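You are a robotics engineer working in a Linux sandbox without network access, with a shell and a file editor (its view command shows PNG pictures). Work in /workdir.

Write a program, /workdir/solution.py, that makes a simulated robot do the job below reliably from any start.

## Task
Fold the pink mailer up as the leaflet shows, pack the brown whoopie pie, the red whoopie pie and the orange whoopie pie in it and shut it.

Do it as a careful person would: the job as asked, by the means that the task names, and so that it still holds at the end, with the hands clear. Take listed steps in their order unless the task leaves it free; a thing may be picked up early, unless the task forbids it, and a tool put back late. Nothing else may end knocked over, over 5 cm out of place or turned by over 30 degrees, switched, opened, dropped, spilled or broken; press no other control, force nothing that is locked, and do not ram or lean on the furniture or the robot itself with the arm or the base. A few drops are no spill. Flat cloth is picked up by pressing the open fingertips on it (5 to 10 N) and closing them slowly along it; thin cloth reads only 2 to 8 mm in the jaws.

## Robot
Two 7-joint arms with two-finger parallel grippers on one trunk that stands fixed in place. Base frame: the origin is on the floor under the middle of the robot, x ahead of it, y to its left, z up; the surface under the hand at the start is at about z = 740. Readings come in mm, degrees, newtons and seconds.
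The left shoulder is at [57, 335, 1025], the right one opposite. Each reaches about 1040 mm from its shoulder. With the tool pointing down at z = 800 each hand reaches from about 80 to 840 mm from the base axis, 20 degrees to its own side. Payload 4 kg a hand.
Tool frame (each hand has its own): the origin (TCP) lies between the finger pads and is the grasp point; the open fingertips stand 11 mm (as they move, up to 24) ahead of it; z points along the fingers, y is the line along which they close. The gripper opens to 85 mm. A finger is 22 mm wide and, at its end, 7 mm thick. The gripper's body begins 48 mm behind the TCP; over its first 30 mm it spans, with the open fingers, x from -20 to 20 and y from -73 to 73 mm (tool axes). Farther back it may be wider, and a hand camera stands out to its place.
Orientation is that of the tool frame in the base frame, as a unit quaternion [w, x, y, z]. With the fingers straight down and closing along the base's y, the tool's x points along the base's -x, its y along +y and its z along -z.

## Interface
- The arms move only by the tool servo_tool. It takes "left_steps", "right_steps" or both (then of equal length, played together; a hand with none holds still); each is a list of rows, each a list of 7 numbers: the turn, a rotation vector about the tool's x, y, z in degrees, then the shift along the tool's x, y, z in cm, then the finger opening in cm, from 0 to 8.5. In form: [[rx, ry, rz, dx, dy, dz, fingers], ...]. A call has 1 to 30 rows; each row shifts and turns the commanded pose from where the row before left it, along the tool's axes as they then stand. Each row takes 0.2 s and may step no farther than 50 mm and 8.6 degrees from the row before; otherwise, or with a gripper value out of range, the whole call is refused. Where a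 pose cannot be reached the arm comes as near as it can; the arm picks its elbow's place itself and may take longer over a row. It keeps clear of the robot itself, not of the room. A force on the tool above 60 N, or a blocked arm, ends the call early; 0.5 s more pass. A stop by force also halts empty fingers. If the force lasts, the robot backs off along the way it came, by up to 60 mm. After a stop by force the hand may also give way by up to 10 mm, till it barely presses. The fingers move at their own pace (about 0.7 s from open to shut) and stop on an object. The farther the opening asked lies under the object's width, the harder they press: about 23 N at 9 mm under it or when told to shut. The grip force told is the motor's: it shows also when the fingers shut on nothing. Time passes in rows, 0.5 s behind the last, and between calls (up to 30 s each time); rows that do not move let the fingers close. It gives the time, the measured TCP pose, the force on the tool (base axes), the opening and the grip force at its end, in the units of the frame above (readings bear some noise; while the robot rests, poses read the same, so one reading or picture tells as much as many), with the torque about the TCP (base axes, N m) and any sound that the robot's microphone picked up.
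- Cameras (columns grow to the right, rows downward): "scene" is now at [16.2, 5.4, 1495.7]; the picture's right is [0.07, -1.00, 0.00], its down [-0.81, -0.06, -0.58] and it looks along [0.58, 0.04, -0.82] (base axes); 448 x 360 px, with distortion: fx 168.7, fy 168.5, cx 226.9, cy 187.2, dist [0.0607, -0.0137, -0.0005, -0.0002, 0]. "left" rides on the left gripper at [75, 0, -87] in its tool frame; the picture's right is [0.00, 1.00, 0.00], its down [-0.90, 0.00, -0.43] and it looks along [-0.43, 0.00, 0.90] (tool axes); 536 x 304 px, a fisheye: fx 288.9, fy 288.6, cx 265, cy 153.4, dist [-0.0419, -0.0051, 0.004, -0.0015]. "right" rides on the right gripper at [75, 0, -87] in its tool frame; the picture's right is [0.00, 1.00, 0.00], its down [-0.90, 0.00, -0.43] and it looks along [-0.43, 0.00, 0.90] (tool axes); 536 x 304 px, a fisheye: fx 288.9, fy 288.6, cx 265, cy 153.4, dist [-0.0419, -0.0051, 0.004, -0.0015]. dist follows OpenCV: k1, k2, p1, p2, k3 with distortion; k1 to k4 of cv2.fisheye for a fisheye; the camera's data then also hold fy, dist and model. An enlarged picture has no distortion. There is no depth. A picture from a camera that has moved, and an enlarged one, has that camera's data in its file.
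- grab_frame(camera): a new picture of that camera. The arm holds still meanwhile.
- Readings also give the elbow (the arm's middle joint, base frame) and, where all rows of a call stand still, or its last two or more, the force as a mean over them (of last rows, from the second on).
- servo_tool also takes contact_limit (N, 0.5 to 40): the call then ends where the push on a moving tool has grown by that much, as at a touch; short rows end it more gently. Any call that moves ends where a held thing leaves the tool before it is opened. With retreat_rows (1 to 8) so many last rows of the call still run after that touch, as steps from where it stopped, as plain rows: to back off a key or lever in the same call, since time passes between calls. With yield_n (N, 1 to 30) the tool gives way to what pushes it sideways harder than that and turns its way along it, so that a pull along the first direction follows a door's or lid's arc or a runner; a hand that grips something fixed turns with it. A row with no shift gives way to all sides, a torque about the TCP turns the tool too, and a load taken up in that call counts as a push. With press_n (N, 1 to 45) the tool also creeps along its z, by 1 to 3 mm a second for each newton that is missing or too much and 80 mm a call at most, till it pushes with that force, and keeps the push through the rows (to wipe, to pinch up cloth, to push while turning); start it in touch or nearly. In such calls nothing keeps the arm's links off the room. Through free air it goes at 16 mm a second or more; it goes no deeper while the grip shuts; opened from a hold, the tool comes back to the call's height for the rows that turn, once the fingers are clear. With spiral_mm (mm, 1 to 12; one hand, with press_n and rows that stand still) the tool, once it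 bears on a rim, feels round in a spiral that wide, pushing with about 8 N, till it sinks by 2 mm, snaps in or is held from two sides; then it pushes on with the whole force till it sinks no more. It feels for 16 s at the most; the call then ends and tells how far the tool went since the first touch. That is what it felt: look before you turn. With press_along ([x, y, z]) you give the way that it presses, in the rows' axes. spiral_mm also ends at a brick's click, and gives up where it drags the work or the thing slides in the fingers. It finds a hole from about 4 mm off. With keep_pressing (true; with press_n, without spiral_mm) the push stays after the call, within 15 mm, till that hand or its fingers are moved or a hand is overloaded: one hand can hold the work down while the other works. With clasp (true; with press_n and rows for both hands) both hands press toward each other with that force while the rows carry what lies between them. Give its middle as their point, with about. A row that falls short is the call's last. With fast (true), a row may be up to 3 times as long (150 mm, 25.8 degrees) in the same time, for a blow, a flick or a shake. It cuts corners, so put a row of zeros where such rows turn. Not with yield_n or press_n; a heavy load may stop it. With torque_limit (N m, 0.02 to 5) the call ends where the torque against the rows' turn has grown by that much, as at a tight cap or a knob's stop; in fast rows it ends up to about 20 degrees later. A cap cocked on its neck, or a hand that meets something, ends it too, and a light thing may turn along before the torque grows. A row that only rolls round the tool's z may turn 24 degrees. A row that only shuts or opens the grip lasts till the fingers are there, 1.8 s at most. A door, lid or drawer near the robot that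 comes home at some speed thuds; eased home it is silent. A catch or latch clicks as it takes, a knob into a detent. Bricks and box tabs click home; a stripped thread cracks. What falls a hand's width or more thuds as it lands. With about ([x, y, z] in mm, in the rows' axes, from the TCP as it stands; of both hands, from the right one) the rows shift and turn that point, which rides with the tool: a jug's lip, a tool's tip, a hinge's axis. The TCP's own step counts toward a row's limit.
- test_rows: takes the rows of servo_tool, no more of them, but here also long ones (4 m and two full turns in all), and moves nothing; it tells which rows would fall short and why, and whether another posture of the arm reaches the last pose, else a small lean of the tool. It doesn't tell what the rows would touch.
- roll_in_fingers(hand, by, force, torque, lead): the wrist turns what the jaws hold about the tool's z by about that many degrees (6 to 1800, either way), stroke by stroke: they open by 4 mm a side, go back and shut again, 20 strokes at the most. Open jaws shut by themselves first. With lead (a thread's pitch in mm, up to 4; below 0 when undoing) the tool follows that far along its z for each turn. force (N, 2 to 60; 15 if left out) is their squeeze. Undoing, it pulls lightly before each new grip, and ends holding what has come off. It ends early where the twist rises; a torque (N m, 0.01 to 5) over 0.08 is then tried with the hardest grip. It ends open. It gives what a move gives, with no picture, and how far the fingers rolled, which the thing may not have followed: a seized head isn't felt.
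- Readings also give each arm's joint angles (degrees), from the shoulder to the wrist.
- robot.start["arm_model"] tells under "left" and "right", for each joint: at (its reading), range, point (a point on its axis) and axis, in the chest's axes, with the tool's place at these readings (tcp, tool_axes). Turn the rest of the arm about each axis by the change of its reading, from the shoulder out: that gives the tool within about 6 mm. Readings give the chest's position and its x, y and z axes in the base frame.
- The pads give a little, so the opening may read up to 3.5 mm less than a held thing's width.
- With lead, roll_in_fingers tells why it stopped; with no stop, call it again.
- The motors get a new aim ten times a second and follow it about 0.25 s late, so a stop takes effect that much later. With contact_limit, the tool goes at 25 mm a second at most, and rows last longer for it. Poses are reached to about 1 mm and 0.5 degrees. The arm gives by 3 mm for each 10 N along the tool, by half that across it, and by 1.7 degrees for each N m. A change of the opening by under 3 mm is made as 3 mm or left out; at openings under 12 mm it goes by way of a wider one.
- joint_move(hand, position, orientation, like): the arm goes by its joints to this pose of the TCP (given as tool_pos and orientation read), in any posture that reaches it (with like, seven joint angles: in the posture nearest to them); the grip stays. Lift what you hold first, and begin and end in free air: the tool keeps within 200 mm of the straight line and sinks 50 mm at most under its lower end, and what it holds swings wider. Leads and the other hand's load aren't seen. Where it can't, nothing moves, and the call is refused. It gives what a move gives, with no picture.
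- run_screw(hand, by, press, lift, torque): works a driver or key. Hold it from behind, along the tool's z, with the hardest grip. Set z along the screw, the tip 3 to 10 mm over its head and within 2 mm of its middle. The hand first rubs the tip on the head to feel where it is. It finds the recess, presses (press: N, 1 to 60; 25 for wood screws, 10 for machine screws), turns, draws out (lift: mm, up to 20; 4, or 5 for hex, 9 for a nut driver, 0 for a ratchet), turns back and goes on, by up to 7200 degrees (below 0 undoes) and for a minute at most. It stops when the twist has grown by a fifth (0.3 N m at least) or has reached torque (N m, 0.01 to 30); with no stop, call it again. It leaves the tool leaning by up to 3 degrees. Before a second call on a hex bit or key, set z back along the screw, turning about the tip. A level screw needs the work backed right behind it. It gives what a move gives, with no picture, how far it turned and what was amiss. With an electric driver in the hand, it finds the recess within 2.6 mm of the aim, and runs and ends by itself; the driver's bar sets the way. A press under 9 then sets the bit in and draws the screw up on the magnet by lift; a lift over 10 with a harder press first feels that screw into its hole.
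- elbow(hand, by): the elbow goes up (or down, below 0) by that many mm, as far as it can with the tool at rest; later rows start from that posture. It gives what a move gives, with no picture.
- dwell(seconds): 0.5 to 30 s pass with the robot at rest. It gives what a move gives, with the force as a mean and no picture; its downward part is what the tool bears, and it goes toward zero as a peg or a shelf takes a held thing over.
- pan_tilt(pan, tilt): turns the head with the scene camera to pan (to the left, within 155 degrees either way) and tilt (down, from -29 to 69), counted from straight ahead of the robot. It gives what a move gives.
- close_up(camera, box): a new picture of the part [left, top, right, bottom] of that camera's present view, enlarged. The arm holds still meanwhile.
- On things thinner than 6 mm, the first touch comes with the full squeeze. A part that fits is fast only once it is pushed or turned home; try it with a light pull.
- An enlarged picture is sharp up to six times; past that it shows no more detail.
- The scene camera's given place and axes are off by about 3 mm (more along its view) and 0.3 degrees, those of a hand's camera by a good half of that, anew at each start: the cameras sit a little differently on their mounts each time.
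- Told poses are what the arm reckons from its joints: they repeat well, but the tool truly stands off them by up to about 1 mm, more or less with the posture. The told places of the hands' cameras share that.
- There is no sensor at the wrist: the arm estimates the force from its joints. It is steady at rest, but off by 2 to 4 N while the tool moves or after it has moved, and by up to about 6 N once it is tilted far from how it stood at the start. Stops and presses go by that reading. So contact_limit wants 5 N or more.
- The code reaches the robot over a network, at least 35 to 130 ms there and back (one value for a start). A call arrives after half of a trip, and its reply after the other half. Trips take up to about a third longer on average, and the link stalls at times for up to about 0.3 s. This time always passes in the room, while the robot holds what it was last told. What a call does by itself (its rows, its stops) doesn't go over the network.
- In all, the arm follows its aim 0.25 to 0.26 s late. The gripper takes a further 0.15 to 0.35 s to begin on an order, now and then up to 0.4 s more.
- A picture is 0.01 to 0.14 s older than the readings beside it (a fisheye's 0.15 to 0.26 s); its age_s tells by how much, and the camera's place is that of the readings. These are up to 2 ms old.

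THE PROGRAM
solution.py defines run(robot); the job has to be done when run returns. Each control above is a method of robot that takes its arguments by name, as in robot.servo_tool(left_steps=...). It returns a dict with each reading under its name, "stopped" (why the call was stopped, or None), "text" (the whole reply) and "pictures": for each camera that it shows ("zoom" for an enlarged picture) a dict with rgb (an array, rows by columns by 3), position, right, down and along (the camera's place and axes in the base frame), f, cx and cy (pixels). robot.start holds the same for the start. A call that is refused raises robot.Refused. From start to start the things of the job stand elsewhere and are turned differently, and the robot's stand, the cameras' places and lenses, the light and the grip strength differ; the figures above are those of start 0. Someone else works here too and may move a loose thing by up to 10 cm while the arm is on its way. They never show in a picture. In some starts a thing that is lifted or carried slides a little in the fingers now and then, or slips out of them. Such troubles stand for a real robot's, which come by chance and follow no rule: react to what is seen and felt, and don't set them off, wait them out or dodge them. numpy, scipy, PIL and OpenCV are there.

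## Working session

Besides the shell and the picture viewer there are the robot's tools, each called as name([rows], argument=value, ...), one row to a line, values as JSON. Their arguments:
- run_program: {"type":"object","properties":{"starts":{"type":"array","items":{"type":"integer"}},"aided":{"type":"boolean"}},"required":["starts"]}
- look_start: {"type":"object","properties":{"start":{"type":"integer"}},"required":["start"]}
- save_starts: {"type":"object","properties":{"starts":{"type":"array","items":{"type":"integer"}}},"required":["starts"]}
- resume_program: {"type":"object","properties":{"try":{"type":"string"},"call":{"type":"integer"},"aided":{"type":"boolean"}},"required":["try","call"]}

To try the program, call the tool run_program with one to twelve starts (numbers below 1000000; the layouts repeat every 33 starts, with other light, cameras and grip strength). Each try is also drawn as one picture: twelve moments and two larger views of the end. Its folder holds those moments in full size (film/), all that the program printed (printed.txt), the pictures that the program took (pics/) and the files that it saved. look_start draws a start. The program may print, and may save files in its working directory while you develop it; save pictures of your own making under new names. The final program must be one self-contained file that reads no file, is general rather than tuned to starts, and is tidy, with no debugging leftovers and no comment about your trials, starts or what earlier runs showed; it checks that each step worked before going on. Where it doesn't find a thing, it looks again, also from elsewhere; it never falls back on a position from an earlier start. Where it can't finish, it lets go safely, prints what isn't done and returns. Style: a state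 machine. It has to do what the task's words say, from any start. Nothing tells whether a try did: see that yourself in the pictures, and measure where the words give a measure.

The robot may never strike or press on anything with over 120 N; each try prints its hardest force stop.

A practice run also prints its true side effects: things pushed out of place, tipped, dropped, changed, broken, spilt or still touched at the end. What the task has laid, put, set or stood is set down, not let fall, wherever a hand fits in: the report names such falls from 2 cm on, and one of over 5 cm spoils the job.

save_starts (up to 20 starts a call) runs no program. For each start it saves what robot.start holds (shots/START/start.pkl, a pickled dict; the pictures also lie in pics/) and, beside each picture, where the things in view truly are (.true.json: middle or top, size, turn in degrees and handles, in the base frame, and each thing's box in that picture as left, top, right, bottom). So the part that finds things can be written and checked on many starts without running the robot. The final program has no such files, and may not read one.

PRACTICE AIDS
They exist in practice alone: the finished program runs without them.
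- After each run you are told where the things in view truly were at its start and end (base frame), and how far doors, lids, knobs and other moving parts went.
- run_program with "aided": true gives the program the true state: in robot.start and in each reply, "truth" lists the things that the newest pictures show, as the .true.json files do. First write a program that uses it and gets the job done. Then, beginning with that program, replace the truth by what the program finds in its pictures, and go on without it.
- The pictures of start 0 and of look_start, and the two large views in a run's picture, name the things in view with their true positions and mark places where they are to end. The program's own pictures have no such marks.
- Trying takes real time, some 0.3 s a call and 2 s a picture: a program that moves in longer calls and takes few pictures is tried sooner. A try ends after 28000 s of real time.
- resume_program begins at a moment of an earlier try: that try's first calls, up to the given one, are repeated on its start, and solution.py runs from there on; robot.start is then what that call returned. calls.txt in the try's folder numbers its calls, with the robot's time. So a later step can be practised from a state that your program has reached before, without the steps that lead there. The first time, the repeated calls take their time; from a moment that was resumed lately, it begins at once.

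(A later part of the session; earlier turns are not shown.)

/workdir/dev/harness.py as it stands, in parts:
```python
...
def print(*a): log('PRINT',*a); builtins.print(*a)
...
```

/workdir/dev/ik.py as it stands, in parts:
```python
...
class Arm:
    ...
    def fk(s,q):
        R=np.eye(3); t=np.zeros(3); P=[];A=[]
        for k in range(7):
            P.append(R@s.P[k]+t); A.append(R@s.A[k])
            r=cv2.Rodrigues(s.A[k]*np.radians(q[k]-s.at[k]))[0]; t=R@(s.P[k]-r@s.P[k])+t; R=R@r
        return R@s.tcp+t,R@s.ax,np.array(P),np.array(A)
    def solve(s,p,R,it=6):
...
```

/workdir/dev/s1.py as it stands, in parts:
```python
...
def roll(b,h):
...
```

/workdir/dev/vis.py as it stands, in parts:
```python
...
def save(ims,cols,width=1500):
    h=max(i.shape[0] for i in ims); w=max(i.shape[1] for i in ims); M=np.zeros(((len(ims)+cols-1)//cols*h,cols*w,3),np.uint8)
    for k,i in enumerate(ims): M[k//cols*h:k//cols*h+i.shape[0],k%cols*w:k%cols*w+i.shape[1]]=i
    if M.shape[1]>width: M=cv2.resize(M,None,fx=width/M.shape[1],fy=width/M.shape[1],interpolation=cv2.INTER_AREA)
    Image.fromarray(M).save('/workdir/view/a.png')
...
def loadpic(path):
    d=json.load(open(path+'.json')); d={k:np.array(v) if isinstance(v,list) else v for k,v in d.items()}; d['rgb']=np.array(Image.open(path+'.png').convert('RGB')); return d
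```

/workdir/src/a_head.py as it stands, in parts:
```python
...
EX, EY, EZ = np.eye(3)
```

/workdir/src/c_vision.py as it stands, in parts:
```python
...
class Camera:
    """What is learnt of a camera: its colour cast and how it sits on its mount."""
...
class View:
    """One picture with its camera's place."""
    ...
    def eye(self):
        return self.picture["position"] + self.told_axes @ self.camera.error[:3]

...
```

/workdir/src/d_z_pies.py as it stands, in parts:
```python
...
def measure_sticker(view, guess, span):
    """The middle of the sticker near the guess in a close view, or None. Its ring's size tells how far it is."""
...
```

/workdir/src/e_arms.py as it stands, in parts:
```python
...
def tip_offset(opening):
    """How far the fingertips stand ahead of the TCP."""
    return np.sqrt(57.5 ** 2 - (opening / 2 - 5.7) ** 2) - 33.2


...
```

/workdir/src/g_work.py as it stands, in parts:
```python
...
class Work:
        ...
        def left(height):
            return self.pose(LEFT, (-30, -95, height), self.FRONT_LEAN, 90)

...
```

run_program(starts=[17,2,5,13], aided=true)

```text
start 17: the program ran to its end; ended at 548 s after 287 calls; force stops 0; side effects: pie velvet is still touched; picture: runs/062_start17/film.png
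truly, at the start (base frame, mm): pink mailer middle [457.0, -144.0, 741.0], turned -88.0 degrees; brown whoopie pie middle [658.0, 90.0, 766.0], turned 121.0 degrees; pink mailer inside top [461.0, -144.0, 743.0], turned -88.0 degrees; red whoopie pie middle [599.0, 150.0, 766.0], turned 135.0 degrees; orange whoopie pie middle [540.0, 209.0, 766.0], turned 149.0 degrees; berry cream round middle [670.0, 328.0, 750.0], turned 90.0 degrees; pink mailer right outer wall middle [461.0, -277.0, 741.0], turned to -0.0 degrees (shut 90.0, open 0.0); pink mailer right back ear middle [539.0, -265.0, 741.0], turned to 0.0 degrees (shut 90.0, open 0.0); pink mailer right wall top middle [461.0, -309.0, 741.0], turned to -0.0 degrees (shut 90.0, open 0.0); serving board middle [599.0, 150.0, 745.0], turned 135.0 degrees; vanilla cream round middle [671.0, 412.0, 750.0], turned 90.0 degrees; pink mailer back wall middle [538.0, -142.0, 741.0], turned to -0.0 degrees (shut 90.0, open 0.0); pink mailer right inner wall middle [462.0, -341.0, 741.0], turned to -0.0 degrees (shut 90.0, open 0.0); pink mailer right front ear middle [381.0, -269.0, 741.0], turned to -0.0 degrees (shut 90.0, open 0.0); pink mailer right lid wing middle [620.0, -253.0, 741.0], turned to 0.0 degrees (shut 90.0, open 0.0); pink mailer front wall middle [377.0, -147.0, 741.0], turned to 0.0 degrees (shut 90.0, open 0.0)
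truly, at the end (base frame, mm): pink mailer middle [511.0, -183.0, 741.0], turned -95.0 degrees; brown whoopie pie middle [537.0, -127.0, 759.0], turned 120.0 degrees; pink mailer inside top [515.0, -183.0, 743.0], turned -95.0 degrees; red whoopie pie middle [527.0, -214.0, 794.0], turned 133.0 degrees; orange whoopie pie middle [540.0, 209.0, 766.0], turned 149.0 degrees; pink mailer back wall middle [563.0, -187.0, 771.0], turned to 89.2 degrees (shut 90.0, open 0.0); pink mailer right wall top middle [502.0, -282.0, 799.0], turned to 94.2 degrees (shut 90.0, open 0.0); pink mailer lid middle [582.0, -189.0, 846.0], turned to -21.7 degrees (shut 90.0, open 0.0); pink mailer right inner wall middle [502.0, -279.0, 771.0], turned to 85.1 degrees (shut 90.0, open 0.0); pink mailer front wall middle [459.0, -178.0, 770.0], turned to 89.3 degrees (shut 90.0, open 0.0); pink mailer right outer wall middle [502.0, -286.0, 771.0], turned to 89.5 degrees (shut 90.0, open 0.0); pink mailer right front ear middle [473.0, -280.0, 769.0], turned to 89.4 degrees (shut 90.0, open 0.0); pink mailer right lid wing middle [572.0, -302.0, 846.0], turned to 1.1 degrees (shut 90.0, open 0.0); pink mailer left wall top middle [520.0, -83.0, 800.0], turned to 88.0 degrees (shut 90.0, open 0.0); pink mailer left inner wall middle [519.0, -86.0, 772.0], turned to 91.3 degrees (shut 90.0, open 0.0); pink mailer tuck flap middle [610.0, -191.0, 915.0], turned to 0.9 degrees (shut 90.0, open 0.0)
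truly, parts that move: pink mailer right outer wall turns from 90 (shut) to 0 (open) degrees: -0 at the start, -0 to 90.4 on the way, 89.5 at the end; pink mailer right back ear turns from 90 (shut) to 0 (open) degrees: 0 at the start, -71.9 to 146.5 on the way, 89.4 at the end; pink mailer right wall top turns from 90 (shut) to 0 (open) degrees: -0 at the start, -1.4 to 99.1 on the way, 94.2 at the end; pink mailer back wall turns from 90 (shut) to 0 (open) degrees: -0 at the start, -0.5 to 159 on the way, 89.2 at the end; pink mailer right inner wall turns from 90 (shut) to 0 (open) degrees: -0 at the start, -1.9 to 109.2 on the way, 85.1 at the end; pink mailer right front ear turns from 90 (shut) to 0 (open) degrees: -0 at the start, -68.2 to 148.9 on the way, 89.4 at the end; pink mailer right lid wing turns from 90 (shut) to 0 (open) degrees: 0 at the start, 0 to 1.7 on the way, 1.1 at the end; pink mailer front wall turns from 90 (shut) to 0 (open) degrees: 0 at the start, -2.3 to 157.8 on the way, 89.3 at the end

start 2: the program ran to its end; ended at 174 s after 112 calls; force stops 0; side effects: pie box is still touched; picture: runs/062_start2/film.png
truly, at the start (base frame, mm): pink mailer middle [618.0, -220.0, 742.0], turned -162.0 degrees; brown whoopie pie middle [562.0, 164.0, 766.0], turned -124.0 degrees; pink mailer inside top [619.0, -224.0, 743.0], turned -162.0 degrees; red whoopie pie middle [534.0, 85.0, 766.0], turned -110.0 degrees; orange whoopie pie middle [505.0, 6.0, 766.0], turned -96.0 degrees; pink mailer right outer wall middle [491.0, -261.0, 742.0], turned to 0.0 degrees (shut 90.0, open 0.0); serving board middle [534.0, 85.0, 745.0], turned -110.0 degrees; pink mailer right wall top middle [460.0, -270.0, 742.0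], turned to -0.0 degrees (shut 90.0, open 0.0); pink mailer right back ear middle [525.0, -333.0, 742.0], turned to -0.0 degrees (shut 90.0, open 0.0); pink mailer right inner wall middle [430.0, -280.0, 742.0], turned to -0.0 degrees (shut 90.0, open 0.0); pink mailer right front ear middle [477.0, -182.0, 742.0], turned to -0.0 degrees (shut 90.0, open 0.0); pink mailer back wall middle [642.0, -297.0, 742.0], turned to -0.0 degrees (shut 90.0, open 0.0); pink mailer right lid wing middle [558.0, -407.0, 742.0], turned to -0.0 degrees (shut 90.0, open 0.0); pink mailer front wall middle [593.0, -144.0, 742.0], turned to -0.0 degrees (shut 90.0, open 0.0); pink mailer lid middle [666.0, -372.0, 742.0], turned to -0.0 degrees (shut 90.0, open 0.0); berry cream round middle [671.0, 328.0, 750.0], turned 90.0 degrees
truly, at the end (base frame, mm): pink mailer middle [397.0, -322.0, 741.0], turned -90.0 degrees; brown whoopie pie middle [562.0, 164.0, 766.0], turned -124.0 degrees; pink mailer inside top [401.0, -322.0, 743.0], turned -90.0 degrees; red whoopie pie middle [534.0, 85.0, 766.0], turned -110.0 degrees; orange whoopie pie middle [505.0, 6.0, 766.0], turned -96.0 degrees; pink mailer right outer wall middle [397.0, -454.0, 741.0], turned to 0.1 degrees (shut 90.0, open 0.0); pink mailer right back ear middle [462.0, -439.0, 770.0], turned to -40.2 degrees (shut 90.0, open 0.0); pink mailer right wall top middle [397.0, -486.0, 742.0], turned to 0.1 degrees (shut 90.0, open 0.0); pink mailer right lid wing middle [463.0, -435.0, 847.0], turned to 0.0 degrees (shut 90.0, open 0.0); pink mailer front wall middle [317.0, -322.0, 741.0], turned to -1.4 degrees (shut 90.0, open 0.0); pink mailer right inner wall middle [397.0, -518.0, 742.0], turned to 0.0 degrees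 (shut 90.0, open 0.0); pink mailer back wall middle [447.0, -321.0, 771.0], turned to 92.3 degrees (shut 90.0, open 0.0); pink mailer right front ear middle [318.0, -444.0, 741.0], turned to 0.0 degrees (shut 90.0, open 0.0); pink mailer lid middle [462.0, -321.0, 847.0], turned to -21.3 degrees (shut 90.0, open 0.0); pink mailer left front ear middle [317.0, -199.0, 741.0], turned to 0.0 degrees (shut 90.0, open 0.0); pink mailer tuck flap middle [486.0, -321.0, 918.0], turned to 1.2 degrees (shut 90.0, open 0.0)
truly, parts that move: pink mailer right outer wall turns from 90 (shut) to 0 (open) degrees: 0 at the start, 0 to 0.1 on the way, 0.1 at the end; pink mailer right wall top turns from 90 (shut) to 0 (open) degrees: -0 at the start, -0 to 0.1 on the way, 0.1 at the end; pink mailer right back ear turns from 90 (shut) to 0 (open) degrees: -0 at the start, -71.8 to 0.2 on the way, -40.2 at the end; pink mailer right inner wall turns from 90 (shut) to 0 (open) degrees: -0 at the start, -0 to -0 on the way, 0 at the end; pink mailer right front ear turns from 90 (shut) to 0 (open) degrees: -0 at the start, -0 to -0 on the way, 0 at the end; pink mailer back wall turns from 90 (shut) to 0 (open) degrees: -0 at the start, -0.3 to 159 on the way, 92.3 at the end; pink mailer right lid wing turns from 90 (shut) to 0 (open) degrees: -0 at the start, -0 to -0 on the way, 0 at the end; pink mailer front wall turns from 90 (shut) to 0 (open) degrees: -0 at the start, -2.5 to -0 on the way, -1.4 at the end

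start 5: the program ran to its end; ended at 801 s after 434 calls; force stops 0; side effects: none; picture: runs/062_start5/film.png
truly, at the start (base frame, mm): pink mailer middle [632.0, -125.0, 742.0], turned 175.0 degrees; brown whoopie pie middle [662.0, 218.0, 766.0], turned -132.0 degrees; pink mailer inside top [631.0, -129.0, 743.0], turned 175.0 degrees; red whoopie pie middle [622.0, 145.0, 766.0], turned -118.0 degrees; orange whoopie pie middle [581.0, 71.0, 766.0], turned -104.0 degrees; serving board middle [622.0, 145.0, 745.0], turned -118.0 degrees; pink mailer right inner wall middle [436.0, -108.0, 742.0], turned to -0.0 degrees (shut 90.0, open 0.0); pink mailer right wall top middle [467.0, -111.0, 742.0], turned to -0.0 degrees (shut 90.0, open 0.0); pink mailer right outer wall middle [500.0, -114.0, 742.0], turned to -0.0 degrees (shut 90.0, open 0.0); pink mailer right front ear middle [516.0, -36.0, 742.0], turned to -0.0 degrees (shut 90.0, open 0.0); pink mailer right back ear middle [503.0, -193.0, 742.0], turned to -0.0 degrees (shut 90.0, open 0.0); pink mailer right lid wing middle [506.0, -274.0, 742.0], turned to 0.0 degrees (shut 90.0, open 0.0); pink mailer front wall middle [638.0, -45.0, 742.0], turned to -0.0 degrees (shut 90.0, open 0.0); pink mailer back wall middle [625.0, -205.0, 742.0], turned to -0.0 degrees (shut 90.0, open 0.0); pink mailer lid middle [618.0, -284.0, 742.0], turned to -0.0 degrees (shut 90.0, open 0.0); berry cream round middle [771.0, 378.0, 750.0], turned 90.0 degrees
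truly, at the end (base frame, mm): pink mailer middle [529.0, -212.0, 741.0], turned -94.0 degrees; pink mailer inside top [533.0, -212.0, 743.0], turned -94.0 degrees; pink mailer right wall top middle [522.0, -312.0, 799.0], turned to 94.1 degrees (shut 90.0, open 0.0); pink mailer right outer wall middle [522.0, -315.0, 771.0], turned to 89.5 degrees (shut 90.0, open 0.0); pink mailer right lid wing middle [524.0, -303.0, 776.0], turned to 92.8 degrees (shut 90.0, open 0.0); pink mailer right inner wall middle [523.0, -308.0, 771.0], turned to 85.2 degrees (shut 90.0, open 0.0); pink mailer front wall middle [477.0, -209.0, 770.0], turned to 89.6 degrees (shut 90.0, open 0.0); pink mailer tuck flap middle [480.0, -209.0, 770.0], turned to 88.0 degrees (shut 90.0, open 0.0); pink mailer lid middle [530.0, -212.0, 797.0], turned to 91.5 degrees (shut 90.0, open 0.0); pink mailer back wall middle [580.0, -215.0, 771.0], turned to 90.9 degrees (shut 90.0, open 0.0); pink mailer left wall top middle [536.0, -112.0, 800.0], turned to 86.2 degrees (shut 90.0, open 0.0); pink mailer left lid wing middle [536.0, -121.0, 776.0], turned to 92.6 degrees (shut 90.0, open 0.0); pink mailer left front ear middle [507.0, -110.0, 769.0], turned to 89.4 degrees (shut 90.0, open 0.0); pink mailer left inner wall middle [535.0, -116.0, 772.0], turned to 93.1 degrees (shut 90.0, open 0.0); pink mailer left outer wall middle [536.0, -109.0, 771.0], turned to 89.5 degrees (shut 90.0, open 0.0)
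truly, parts that move: pink mailer right inner wall turns from 90 (shut) to 0 (open) degrees: -0 at the start, -0 to 103.9 on the way, 85.2 at the end; pink mailer right wall top turns from 90 (shut) to 0 (open) degrees: -0 at the start, -0.1 to 99.4 on the way, 94.1 at the end; pink mailer right outer wall turns from 90 (shut) to 0 (open) degrees: -0 at the start, -0 to 90.4 on the way, 89.5 at the end; pink mailer right front ear turns from 90 (shut) to 0 (open) degrees: -0 at the start, -64.6 to 149.2 on the way, 89.4 at the end; pink mailer right back ear turns from 90 (shut) to 0 (open) degrees: -0 at the start, -73.4 to 145.3 on the way, 89.5 at the end; pink mailer right lid wing turns from 90 (shut) to 0 (open) degrees: 0 at the start, 0 to 156.7 on the way, 92.8 at the end; pink mailer front wall turns from 90 (shut) to 0 (open) degrees: -0 at the start, -2.5 to 156.7 on the way, 89.6 at the end; pink mailer back wall turns from 90 (shut) to 0 (open) degrees: -0 at the start, -0.4 to 159.5 on the way, 90.9 at the end

start 13: the program ran to its end; ended at 318 s after 161 calls; force stops 1, the hardest at 60 N; side effects: pie box is still touched; pie box left side is still touched; picture: runs/062_start13/film.png
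truly, at the start (base frame, mm): pink mailer middle [645.0, -242.0, 741.0], turned -81.0 degrees; brown whoopie pie middle [899.0, 136.0, 766.0], turned 149.0 degrees; pink mailer inside top [649.0, -241.0, 743.0], turned -81.0 degrees; red whoopie pie middle [819.0, 160.0, 766.0], turned 163.0 degrees; orange whoopie pie middle [739.0, 185.0, 766.0], turned 177.0 degrees; pink mailer front wall middle [566.0, -255.0, 741.0], turned to 0.0 degrees (shut 90.0, open 0.0); pink mailer left front ear middle [547.0, -134.0, 741.0], turned to -0.0 degrees (shut 90.0, open 0.0); pink mailer left outer wall middle [624.0, -111.0, 741.0], turned to -0.0 degrees (shut 90.0, open 0.0); pink mailer left wall top middle [618.0, -79.0, 741.0], turned to -0.0 degrees (shut 90.0, open 0.0); pink mailer right front ear middle [587.0, -375.0, 741.0], turned to -0.0 degrees (shut 90.0, open 0.0); pink mailer left inner wall middle [613.0, -48.0, 741.0], turned to -0.0 degrees (shut 90.0, open 0.0); pink mailer back wall middle [725.0, -228.0, 741.0], turned to -0.0 degrees (shut 90.0, open 0.0); pink mailer left back ear middle [703.0, -108.0, 741.0], turned to 0.0 degrees (shut 90.0, open 0.0); pink mailer right outer wall middle [667.0, -372.0, 741.0], turned to -0.0 degrees (shut 90.0, open 0.0); pink mailer right wall top middle [672.0, -404.0, 741.0], turned to -0.0 degrees (shut 90.0, open 0.0); pink mailer right back ear middle [743.0, -349.0, 741.0], turned to 0.0 degrees (shut 90.0, open 0.0)
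truly, at the end (base frame, mm): pink mailer middle [531.0, -176.0, 742.0], turned -91.0 degrees; brown whoopie pie middle [899.0, 136.0, 766.0], turned 149.0 degrees; pink mailer inside top [535.0, -176.0, 743.0], turned -91.0 degrees; red whoopie pie middle [819.0, 160.0, 766.0], turned 163.0 degrees; orange whoopie pie middle [739.0, 185.0, 766.0], turned 177.0 degrees; pink mailer left wall top middle [534.0, -55.0, 801.0], turned to 4.0 degrees (shut 90.0, open 0.0); pink mailer left inner wall middle [534.0, -50.0, 833.0], turned to 4.5 degrees (shut 90.0, open 0.0); pink mailer left outer wall middle [534.0, -64.0, 770.0], turned to 73.1 degrees (shut 90.0, open 0.0); pink mailer back wall middle [584.0, -177.0, 771.0], turned to 87.1 degrees (shut 90.0, open 0.0); pink mailer left front ear middle [502.0, -74.0, 772.0], turned to 87.3 degrees (shut 90.0, open 0.0); pink mailer left back ear middle [564.0, -76.0, 771.0], turned to 87.3 degrees (shut 90.0, open 0.0); pink mailer front wall middle [477.0, -175.0, 771.0], turned to 85.4 degrees (shut 90.0, open 0.0); pink mailer right back ear middle [559.0, -278.0, 770.0], turned to 86.6 degrees (shut 90.0, open 0.0); pink mailer right front ear middle [497.0, -277.0, 771.0], turned to 86.4 degrees (shut 90.0, open 0.0); pink mailer left lid wing middle [608.0, -65.0, 846.0], turned to 1.2 degrees (shut 90.0, open 0.0); pink mailer right outer wall middle [528.0, -308.0, 742.0], turned to 0.9 degrees (shut 90.0, open 0.0)
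truly, parts that move: pink mailer front wall turns from 90 (shut) to 0 (open) degrees: 0 at the start, -2.5 to 156 on the way, 85.4 at the end; pink mailer left front ear turns from 90 (shut) to 0 (open) degrees: -0 at the start, -62.1 to 148 on the way, 87.3 at the end; pink mailer left outer wall turns from 90 (shut) to 0 (open) degrees: -0 at the start, -0 to 73.1 on the way, 73.1 at the end; pink mailer left wall top turns from 90 (shut) to 0 (open) degrees: -0 at the start, -0 to 13.3 on the way, 4 at the end; pink mailer right front ear turns from 90 (shut) to 0 (open) degrees: -0 at the start, -62.1 to 147.3 on the way, 86.4 at the end; pink mailer left inner wall turns from 90 (shut) to 0 (open) degrees: -0 at the start, -0 to 11 on the way, 4.5 at the end; pink mailer back wall turns from 90 (shut) to 0 (open) degrees: -0 at the start, -0.3 to 159.5 on the way, 87.1 at the end; pink mailer left back ear turns from 90 (shut) to 0 (open) degrees: 0 at the start, -73.4 to 145.5 on the way, 87.3 at the end
```

```bash
cd /workdir; f(){ grep -v '^ *File\|^ *~\|Traceback' runs/062_start$1/log.txt | tail -$2; }; echo == 17; f 17 16; echo == 2; f 2 7; echo == 13; f 13 10; echo == 5; f 5 26
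```

```text
== 17
   258 home_in_on_pie brown [658.2  89.9 784.6] err [ 0.2 -0.1 -0.9]
   261 t513 grip_height [] 12.2 grip 1.8
   263 t518 grip_height [] 12.1 grip 2.0
   268 packed_pies [array([-27. ,  19.5])] truth [array([-27.1,  20. ])]
   272 packed_pies [array([-57.2,  20.7])] truth [array([-58.2,  19.1])]
   275 t531 look 513 -183 -95.3 mv 1 err 1.9 -0.4 -0.2 Rt 85/94 Ri 90/85
   282 home_in_on_pie red [598.8 149.9 784.4] err [-0.2 -0.1 -1.1]
   285 t543 grip_height [] 12.1 grip 2.3
   287 t548 grip_height []  grip 2.3
    try: getattr(J,name)()
    self.pack_pie(colour)
    self.lower_pie(*place, self.grip_height())
    try: out=f(*a,**k)
    raise Trouble("no pie is in the fingers")
<run_path>.Trouble: no pie is in the fingers

== 2
   call 112 servo_tool ["left hand out of reach, approached as far as the arm can: row 3 (row 3: the arm would meet the robot's body; short by 12.0 mm and 2.0 degrees)"]
    try: getattr(J,name)()
    self.fold_front_wall(156)
    self.arms.move({LEFT: [self.pose(LEFT, (45, y, z), low) for y, z in ((-145, 30), (-122, -20), (-109, -20))]})
    raise Trouble("a pose is out of reach")
<run_path>.Trouble: a pose is out of reach

== 13
   146 t293 look 530 -175 -91.2 mv 1 err -0.4 0.3 -0.1 Lbe 86/85
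146 t293 == close_left_side
   160 t313 look 530 -175 -91.2 mv 1 err -0.8 0.3 -0.1 Lo 12/13 Lt 11/13 Li 14/11
   call 161 servo_tool ['stopped in row 20 (left hand): the force on the tool passed its limit at 60 N (the readings are from after the stop); the commanded pose is now the measured one']
side(LEFT)
    self.stand_up_side(hand)
    self.arms.move({hand: [self.on_side(hand, angle, radius, 45) for angle, radius in way]}, step=6)
    raise Trouble("a hand met something: " + reply["stopped"])
<run_path>.Trouble: a hand met something: stopped in row 20 (left hand): the force on the tool passed its limit at 60 N (the readings are from after the stop); the commanded pose is now the measured one

== 5
   307 t574 look 537 -209 -90.2 mv 0 err 0.1 0.7 0.3 Lt 82/86 Rt 81/95 Ri 90/85
   314 home_in_on_pie red [619.  145.4 785.3] err [-3.   0.4 -0.2]
   317 t586 grip_height [] 12.9 grip 1.5
   319 t591 grip_height [] 12.9 grip 1.8
   324 packed_pies [array([26.9, 17.1]), array([-57.1,  17.8])] truth [array([-58.4,  20.7]), array([27.6, 19. ])]
   328 packed_pies [array([53.9, 17.2]), array([-59.1,  17.8])] truth [array([-58.4,  20.7]), array([56.6, 19.1])]
   331 t604 look 536 -209 -90.2 mv 1 err -0.7 0.8 0.3 Rt 81/95 Ri 90/85
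   338 home_in_on_pie orange [578.9  71.9 784.3] err [-2.1  0.9 -1.2]
   341 t614 grip_height [] 12.6 grip 1.8
   343 t618 grip_height [] 12.3 grip 2.0
   348 packed_pies [array([56.9, 19.2]), array([-1., -7.]), array([-57.1,  18.8])] truth [array([-58.3,  21.5]), array([56.7, 19.8]), array([-0.2, -5.3])]
   351 t625 look 537 -209 -90.2 mv 1 err 0.1 0.7 0.3 Lt 82/86 Rt 81/95 Ri 90/85
351 t625 == fold_wings
   360 t636 look 537 -209 -90.2 mv 0 err -0.1 0.7 -0.2 lid -21/-21 Lt 82/86 Rt 81/95 Ri 90/85
   371 t662 look 537 -210 -90.0 mv 1 err 0.0 -0.1 0.0 lid -23/-22 Lt 81/86 Lw 92/93 Rt 81/95 Ri 90/85
   380 t670 look 533 -211 -91.0 mv 7 err 0.0 -0.6 0.7 lid -24/-21 Lt 81/86 Rt 81/94
   391 t696 look 533 -211 -91.2 mv 1 err -0.7 0.1 -0.0 lid -26/-22 Lt 82/86 Rt 81/94 Rw 94/93
391 t696 == crease_flap
   399 t719 bend_flap [113, 0, 118] 2.9 
   402 t719 look 534 -211 -91.0 mv 1 err -0.4 -0.1 0.2 lid -20/-20 flap 62/67 Lt 82/86
402 t719 == crease_lid
   415 t757 look 529 -212 -93.6 mv 12 err -0.1 0.3 0.4 lid 47/48 flap 69/66 Lt 82/86 Rt 81/94
415 t757 == tuck_in
   424 t775 look 529 -212 -93.7 mv 1 err -0.4 0.2 0.3 lid 67/69 flap 100/104 Lt 82/86 Rt 81/94
424 t775 == press_shut
   434 t800 look 528 -211 -93.7 mv 1 err -0.5 1.0 0.3 lid 90/92 Lt 82/86 Rt 81/94 Ri 90/85
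```

```bash
cd /workdir && cat > dev/calls.py <<'E'
import pickle,sys,glob,numpy as np
def load(run):
    f=open(glob.glob('/workdir/runs/'+run+'*')[0]+'/calls.pkl','rb'); L=[]
    while True:
        try: L.append(pickle.load(f))
        except EOFError: return L
if __name__=='__main__':
    np.set_printoptions(precision=0,suppress=True,linewidth=200)
    a,b=int(sys.argv[2]),int(sys.argv[3])
    for n,name,k,R,st,tx in load(sys.argv[1]):
        if a<=n<=b: print(n,name[:5],*['%s j%s p%s f%s'%(h[0],np.array(R[h][0]),np.array(R[h][1]),np.array(R[h][3])) for h in R if h[0] in sys.argv[4]],(st or '')[:30])
E
python3 dev/calls.py 062_start13 146 161 lr; python3 dev/calls.py 062_start5 176 196 l; ls runs/062_start13/pics | tail -8; python3 - <<'E'
from PIL import Image
import glob,numpy as np
f=Image.open('/workdir/runs/062_start13/film.png').crop((0,600,1280,1000))
P=sorted(glob.glob('/workdir/runs/062_start13/pics/*.png'))[-3:]
M=Image.new('RGB',(1500,750)); M.paste(f,(0,0))
for i,p in enumerate(P): M.paste(Image.open(p).convert('RGB').resize((500,int(500*Image.open(p).size[1]/Image.open(p).size[0]))),(500*i,400))
M.save('/workdir/view/a.png')
E
```

```text
147 servo l j[ 12.  54. -29.  78.  28.  55.  44.] p[563.  72. 791.] f[0. 0. 2.] r j[  12.   40.    4.  113.  -41.   18. -112.] p[ 531. -208.  769.] f[-4. -3. 25.] 
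148 servo l j[ 12.  56. -28.  80.  30.  52.  43.] p[563.  74. 764.] f[-1.  1.  6.] r j[  12.   40.    4.  113.  -41.   18. -112.] p[ 532. -208.  769.] f[-4. -3. 25.] 
149 servo l j[ 12.  55. -28.  79.  29.  53.  43.] p[562.  72. 776.] f[-1. -0.  2.] r j[  12.   40.    4.  113.  -41.   18. -112.] p[ 532. -208.  769.] f[-4. -3. 24.] 
150 servo l j[ 13.  55. -28.  78.  29.  53.  43.] p[563.  68. 772.] f[-0. -0.  1.] r j[  12.   40.    4.  113.  -41.   18. -112.] p[ 532. -208.  769.] f[-4. -3. 25.] 
151 servo l j[ 13.  56. -28.  78.  29.  52.  43.] p[563.  65. 764.] f[ 0.  1. -0.] r j[  12.   40.    4.  113.  -41.   18. -112.] p[ 532. -208.  769.] f[-4. -3. 25.] 
152 servo l j[ 14.  56. -28.  77.  29.  54.  42.] p[563.  60. 764.] f[-1.  8.  1.] r j[  12.   40.    4.  113.  -41.   18. -112.] p[ 532. -208.  769.] f[-4. -3. 24.] 
153 servo l j[ 12.  54. -28.  79.  29.  54.  44.] p[563.  72. 780.] f[-0.  0. -0.] r j[  12.   40.    4.  113.  -41.   18. -112.] p[ 532. -208.  769.] f[-4. -3. 24.] 
154 servo l j[ 13.  56. -28.  78.  29.  53.  44.] p[563.  68. 771.] f[1. 1. 0.] r j[  12.   40.    4.  113.  -41.   18. -112.] p[ 532. -208.  769.] f[-4. -3. 24.] 
155 servo l j[ 13.  56. -28.  78.  29.  53.  43.] p[563.  64. 764.] f[-0.  0.  1.] r j[  12.   40.    4.  113.  -41.   18. -112.] p[ 532. -208.  769.] f[-4. -3. 24.] 
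156 servo l j[ 14.  56. -27.  77.  29.  54.  43.] p[563.  60. 764.] f[-1.  7.  2.] r j[  12.   40.    4.  113.  -41.   18. -112.] p[ 532. -208.  769.] f[-4. -3. 24.] 
157 servo l j[-24.  72. -58.  92.  18.  30.  73.] p[561.  52. 789.] f[-2.  1.  2.] r j[  12.   40.    4.  113.  -41.   18. -112.] p[ 532. -208.  769.] f[-4. -3. 24.] 
161 servo l j[-15.  68. -57.  94.  17.  23.  66.] p[534. -30. 804.] f[-4. -0.  1.] r j[  12.   40.    4.  113.  -41.   18. -112.] p[ 532. -208.  770.] f[-2. -2.  5.] stopped in row 20 (left hand):
179 servo l j[ 22.  57. -26.  68.  25.  60.  39.] p[557. -15. 792.] f[ 0. -1.  2.] 
180 servo l j[ 22.  59. -25.  69.  26.  57.  39.] p[557. -11. 764.] f[ 1. -1.  1.] stopped in row 8 (left hand): 
181 servo l j[ 23.  58. -26.  68.  26.  58.  39.] p[558. -15. 775.] f[ 1. -0. -1.] 
182 servo l j[ 23.  59. -26.  67.  25.  59.  39.] p[559. -18. 771.] f[ 0. -0.  1.] 
183 servo l j[ 23.  60. -25.  67.  26.  59.  39.] p[558. -21. 764.] f[2. 0. 2.] 
184 servo l j[ 24.  61. -25.  65.  26.  60.  38.] p[558. -26. 764.] f[-1.  6.  1.] 
185 servo l j[ 23.  58. -26.  68.  25.  60.  39.] p[558. -14. 780.] f[ 1. -2.  1.] 
186 servo l j[ 23.  59. -25.  68.  25.  59.  39.] p[558. -17. 771.] f[1. 0. 2.] 
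187 servo l j[ 23.  60. -25.  67.  26.  58.  39.] p[558. -20. 764.] f[ 2. -1.  2.] 
188 servo l j[ 24.  61. -25.  66.  25.  60.  38.] p[557. -27. 764.] f[-1.  8.  5.] 
189 servo l j[-13.  70. -56.  91.  17.  23.  65.] p[556. -33. 788.] f[-0.  1.  1.] 
193 servo l j[  0.  68. -52.  88.  15.  18.  58.] p[ 532. -132.  797.] f[-2.  2.  1.] 
194 dwell l j[  0.  68. -52.  88.  15.  18.  58.] p[ 532. -132.  797.] f[-2.  2.  1.] 
195 servo l j[ 23.  59. -36.  66.  16.  44.  40.] p[ 533. -185.  837.] f[-1. -0.  5.] 
196 dwell l j[ 23.  59. -36.  66.  16.  44.  40.] p[ 533. -185.  836.] f[-1. -0.  4.] 
173_right.json
173_right.png
186_zoom.json
186_zoom.png
187_left.json
187_left.png
188_right.json
188_right.png
```

View /workdir/view/a.png

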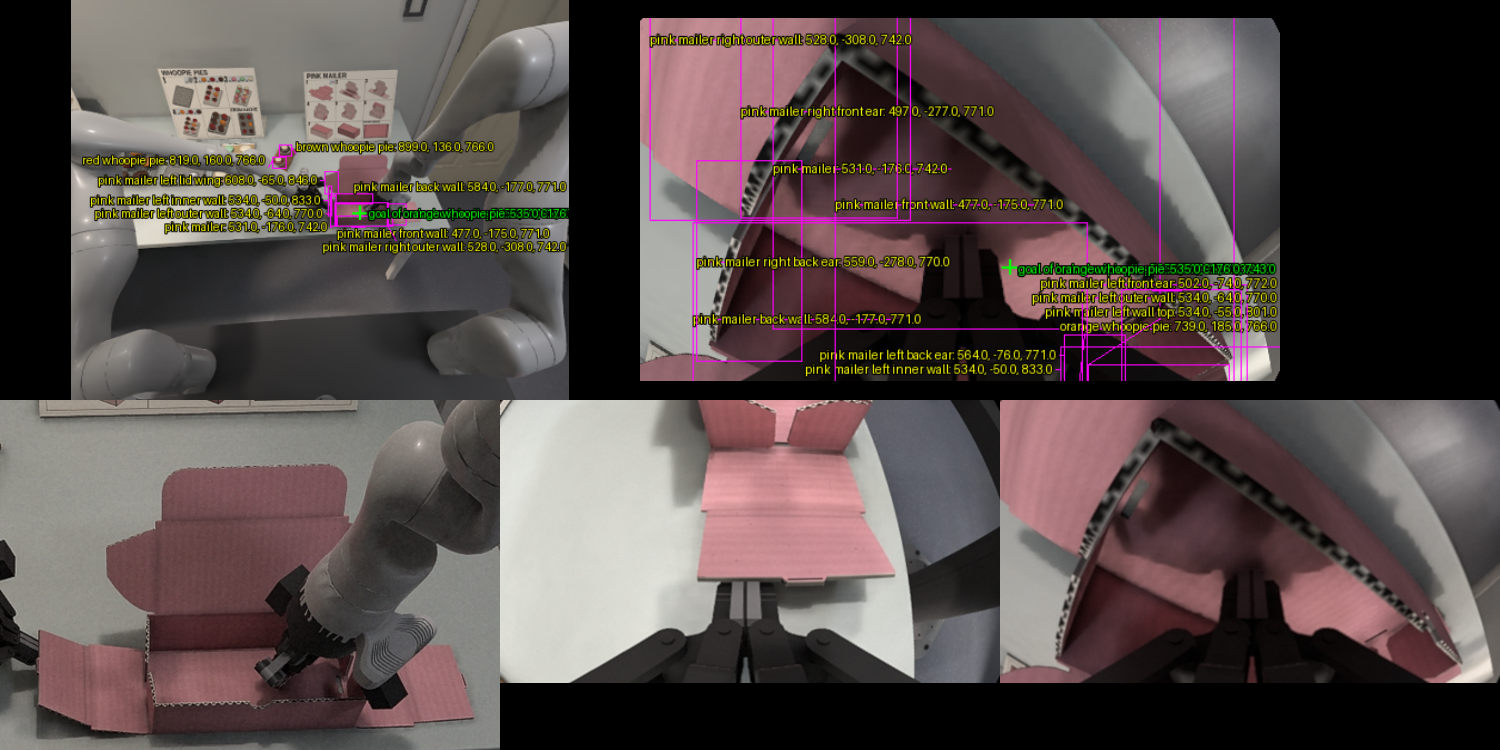

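```bash
cd /workdir && python3 dev/calls.py 062_start17 280 287 l; cat > /tmp/a.py <<'E'
import sys; sys.path.insert(0,'/workdir/dev')
from vis import *
import calls
st=pickle.load(open(glob.glob('runs/062_start17/state_*_pack.pkl')[0],'rb')); cam=Camera('left'); cam.grey,cam.error=st['cams']['left']
fs=sorted(f[:-4] for f in glob.glob('runs/062_start17/pics/*left.png'))[-3:]; ims=[]
L={c[0]:c for c in calls.load('062_start17')}
for f,n in zip(fs,(281,284,286)):
    v=View(loadpic(f),cam); ims.append(v.picture['rgb']); R=L[n][3]['left']; tip=np.array(R[1])+Rotation.from_quat(np.roll(R[2],-1)).as_matrix()[:,2]*tip_offset(R[4])
    print(tip,R[4],[(lambda s:s if s is None else s-tip)(measure_sticker(v,tip+h*EZ,14)) for h in (27.5,23.5,20)])
save(ims,3)
E
python3 /tmp/a.py
cat > dev/fitik.py <<'E'
import sys; sys.path.insert(0,'/workdir/dev')
import ik,calls,numpy as np,cv2
from scipy.spatial.transform import Rotation as Ro
np.set_printoptions(precision=0,suppress=True,linewidth=200)
def follow(a,q,p,R,W,lam,sc):
    for i in range(4):
        p0,R0,P,A=a.fk(q); e=np.r_[(p-p0)/sc,cv2.Rodrigues(R@R0.T)[0][:,0]]; J=np.vstack([np.cross(A,p0-P).T/sc,A.T])*W
        q=q+np.degrees(W*(J.T@np.linalg.solve(J@J.T+lam*np.eye(6),e)))
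    return q
def swivel(a,q):
    P=a.fk(q)[2]; u=P[5]-P[1]; u/=np.linalg.norm(u); e=P[3]-P[1]; up=np.array([0,0,1.])-u*u[2]; up/=np.linalg.norm(up); return np.degrees(np.arctan2(np.cross(up,e)@u,up@e))
def cases(run):
    L=calls.load(run)
    for c0,c1 in zip(L,L[1:]):
        if c1[1]!='servo_tool' or c1[4]: continue
        for h in('left','right'):
            if h+'_steps' in c1[2] and np.abs(np.array(c0[3][h][0])-c1[3][h][0]).max()>12: yield c1[0],h,np.array(c0[3][h][0]),np.array(c1[2][h+'_steps']),np.array(c1[3][h][0])
if __name__=='__main__':
  A={h:ik.Arm(h) for h in('left','right')}
  for n,h,q0,rows,q1 in list(cases('062_start5'))[::3]:
    a=A[h]; q=q0; p,R=a.fk(q)[:2]
    for r in rows: p=p+R@r[3:6]*10; R=R@cv2.Rodrigues(np.radians(r[:3]))[0]; q=follow(a,q,p,R,np.ones(7),1e-4,500)
    print(n,h[0],len(rows),'sw0 %.0f real %.0f minnorm %.0f'%(swivel(a,q0),swivel(a,q1),swivel(a,q)),q1)
E
python3 dev/fitik.py
```

```text
281 servo l j[ 16.  46.  -7.  94.  19.  30. 144.] p[596. 150. 774.] f[-1. -1.  2.] 
283 servo l j[ 17.  46.  -7.  94.  19.  30. 143.] p[594. 149. 778.] f[ 1. -2.  1.] 
284 servo l j[ 16.  44.  -8.  94.  19.  32. 144.] p[594. 150. 790.] f[-0. -1.  1.] 
286 servo l j[ 51.  63.  -8.  46.  18.  64. 125.] p[ 523. -214.  810.] f[ 0. -2.  1.] 
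[599.28 150.34 757.9 ] 70.8 [array([-0.44, -0.43, 26.4 ]), array([-0.42, -0.32, 26.4 ]), array([-0.5 , -0.41, 26.46])]
[598.05 149.53 769.72] 48.8 [array([ 5.21, -0.31, 23.35]), array([ 5.17, -0.4 , 23.39]), array([ 5.58, -0.32, 23.  ])]
[ 527.11 -213.79  789.59] 48.8 [array([ 4.67, -0.34, 18.49]), array([ 4.72, -0.35, 18.44]), array([ 4.85, -0.26, 18.25])]
7 r 8 sw0 4 real 33 minnorm 34 [ -7.  48. -43.  67.  31.  77.  64.]
15 l 13 sw0 -4 real -1 minnorm -22 [ 42.  42.   0.  78.  -0.  61. -37.]
23 l 19 sw0 -0 real 2 minnorm 2 [ 52.  60.   3.  62.  -3.  58. -51.]
30 r 15 sw0 3 real -9 minnorm -9 [ 21.  26.  21. 110. -13.  46. -81.]
38 r 30 sw0 -9 real 1 minnorm 1 [ -8.  46.   0.  95.  -0.  39. -23.]
41 r 3 sw0 8 real 8 minnorm 8 [-16.  43. -10.  77.   8.  61.   5.]
56 l 3 sw0 -1 real -1 minnorm -1 [ 40.  58.   1.  44.  -1.  78. -39.]
61 r 13 sw0 8 real 2 minnorm 2 [-46.   3. -30. 108.   2.  70. 106.]
68 l 18 sw0 -4 real -16 minnorm -1 [-88.  12. -81. 108.  12.  70.  93.]
74 r 23 sw0 -7 real 1 minnorm 1 [-30.   2. -13. 109.   0.  69. 107.]
90 r 27 sw0 17 real -10 minnorm -10 [ 11.  63.  13.  52. -12.  94.   0.]
98 l 30 sw0 -34 real -28 minnorm -28 [ 50.  48. -39. 104.  93.  53.  32.]
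103 r 3 sw0 90 real 91 minnorm 87 [-67.  90. -91.  94.  49.  68. 161.]
119 l 4 sw0 -41 real -37 minnorm -36 [ 35.  48. -50.  97.  73.  46.  59.]
125 l 7 sw0 -55 real -56 minnorm -57 [ 47.  80. -55.  25.  54.  85. 113.]
132 l 30 sw0 -53 real -14 minnorm -14 [  44.   53.  -16.   56.   16.   62. -107.]
141 r 28 sw0 68 real 68 minnorm 69 [-63.  82. -68.  90.  26.  58.  93.]
148 r 29 sw0 72 real 70 minnorm 70 [-63.  84. -69.  88.  27.  53.  96.]
156 l 4 sw0 -41 real -51 minnorm -51 [-16.  60. -62.  95.  18.  28.  56.]
159 r 3 sw0 -1 real 3 minnorm 3 [  -6.   39.   -4.  112.  -26.   21. -112.]
168 l 14 sw0 -52 real -55 minnorm -55 [-16.  69. -61. 101.  22.  15.  58.]
175 l 14 sw0 -48 real -52 minnorm -52 [-15.  67. -57. 101.  26.   8.  57.]
193 l 21 sw0 -52 real -48 minnorm -48 [  0.  68. -52.  88.  15.  18.  58.]
201 l 13 sw0 -50 real -71 minnorm -71 [-22.  79. -74.  98.  53.  26. 125.]
218 r 30 sw0 -1 real 55 minnorm 54 [-62.  66. -62.  72.  15.  78.  76.]
221 l 12 sw0 -7 real 32 minnorm 8 [  64.   59.   38.   51.  -35.   63. -176.]
242 r 21 sw0 64 real 64 minnorm 63 [-60.  77. -66.  80.  24.  66.  96.]
250 r 13 sw0 64 real 123 minnorm 88 [ -60.  105. -120.   61.   66.  107.  171.]
268 l 30 sw0 35 real 0 minnorm 1 [  9.   1.  23. 111.  -1.  68.  97.]
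276 r 5 sw0 96 real 106 minnorm 104 [ -59.   88. -109.   79.   63.   98.   64.]
294 l 23 sw0 -7 real -4 minnorm -3 [ 49.  62.  -3.  49.  13.  62. 125.]
318 l 22 sw0 -5 real -4 minnorm -4 [ 53.  70.  -1.  28.  11.  74. 125.]
353 l 18 sw0 -3 real -18 minnorm -20 [ -5.  45. -25.  96. -44.  40. 112.]
361 l 5 sw0 -18 real -22 minnorm -22 [ -4.  69. -23.  58. -43.  70.  93.]
373 r 5 sw0 105 real 104 minnorm 103 [ -63.   92. -105.   74.   51.   93.   74.]
382 r 4 sw0 101 real 104 minnorm 102 [ -40.   98. -102.   37.   43.  104.   72.]
395 r 17 sw0 74 real 62 minnorm 60 [-25.  72. -66. 132. 154.  90. -33.]
403 r 30 sw0 60 real 70 minnorm 70 [-15.  62. -80.  57.  61.  97. -42.]
412 l 9 sw0 27 real -9 minnorm -8 [ 40.  37. -12.  84.   8.  59. 126.]
417 r 3 sw0 71 real 70 minnorm 71 [-15.  76. -74.  62.  61.  91. -48.]
421 r 8 sw0 71 real 72 minnorm 72 [-11.  72. -77.  50.  60. 101. -42.]
431 l 12 sw0 -10 real 0 minnorm 0 [ -2.   1.  16. 110.  -0.  70. 107.]
```

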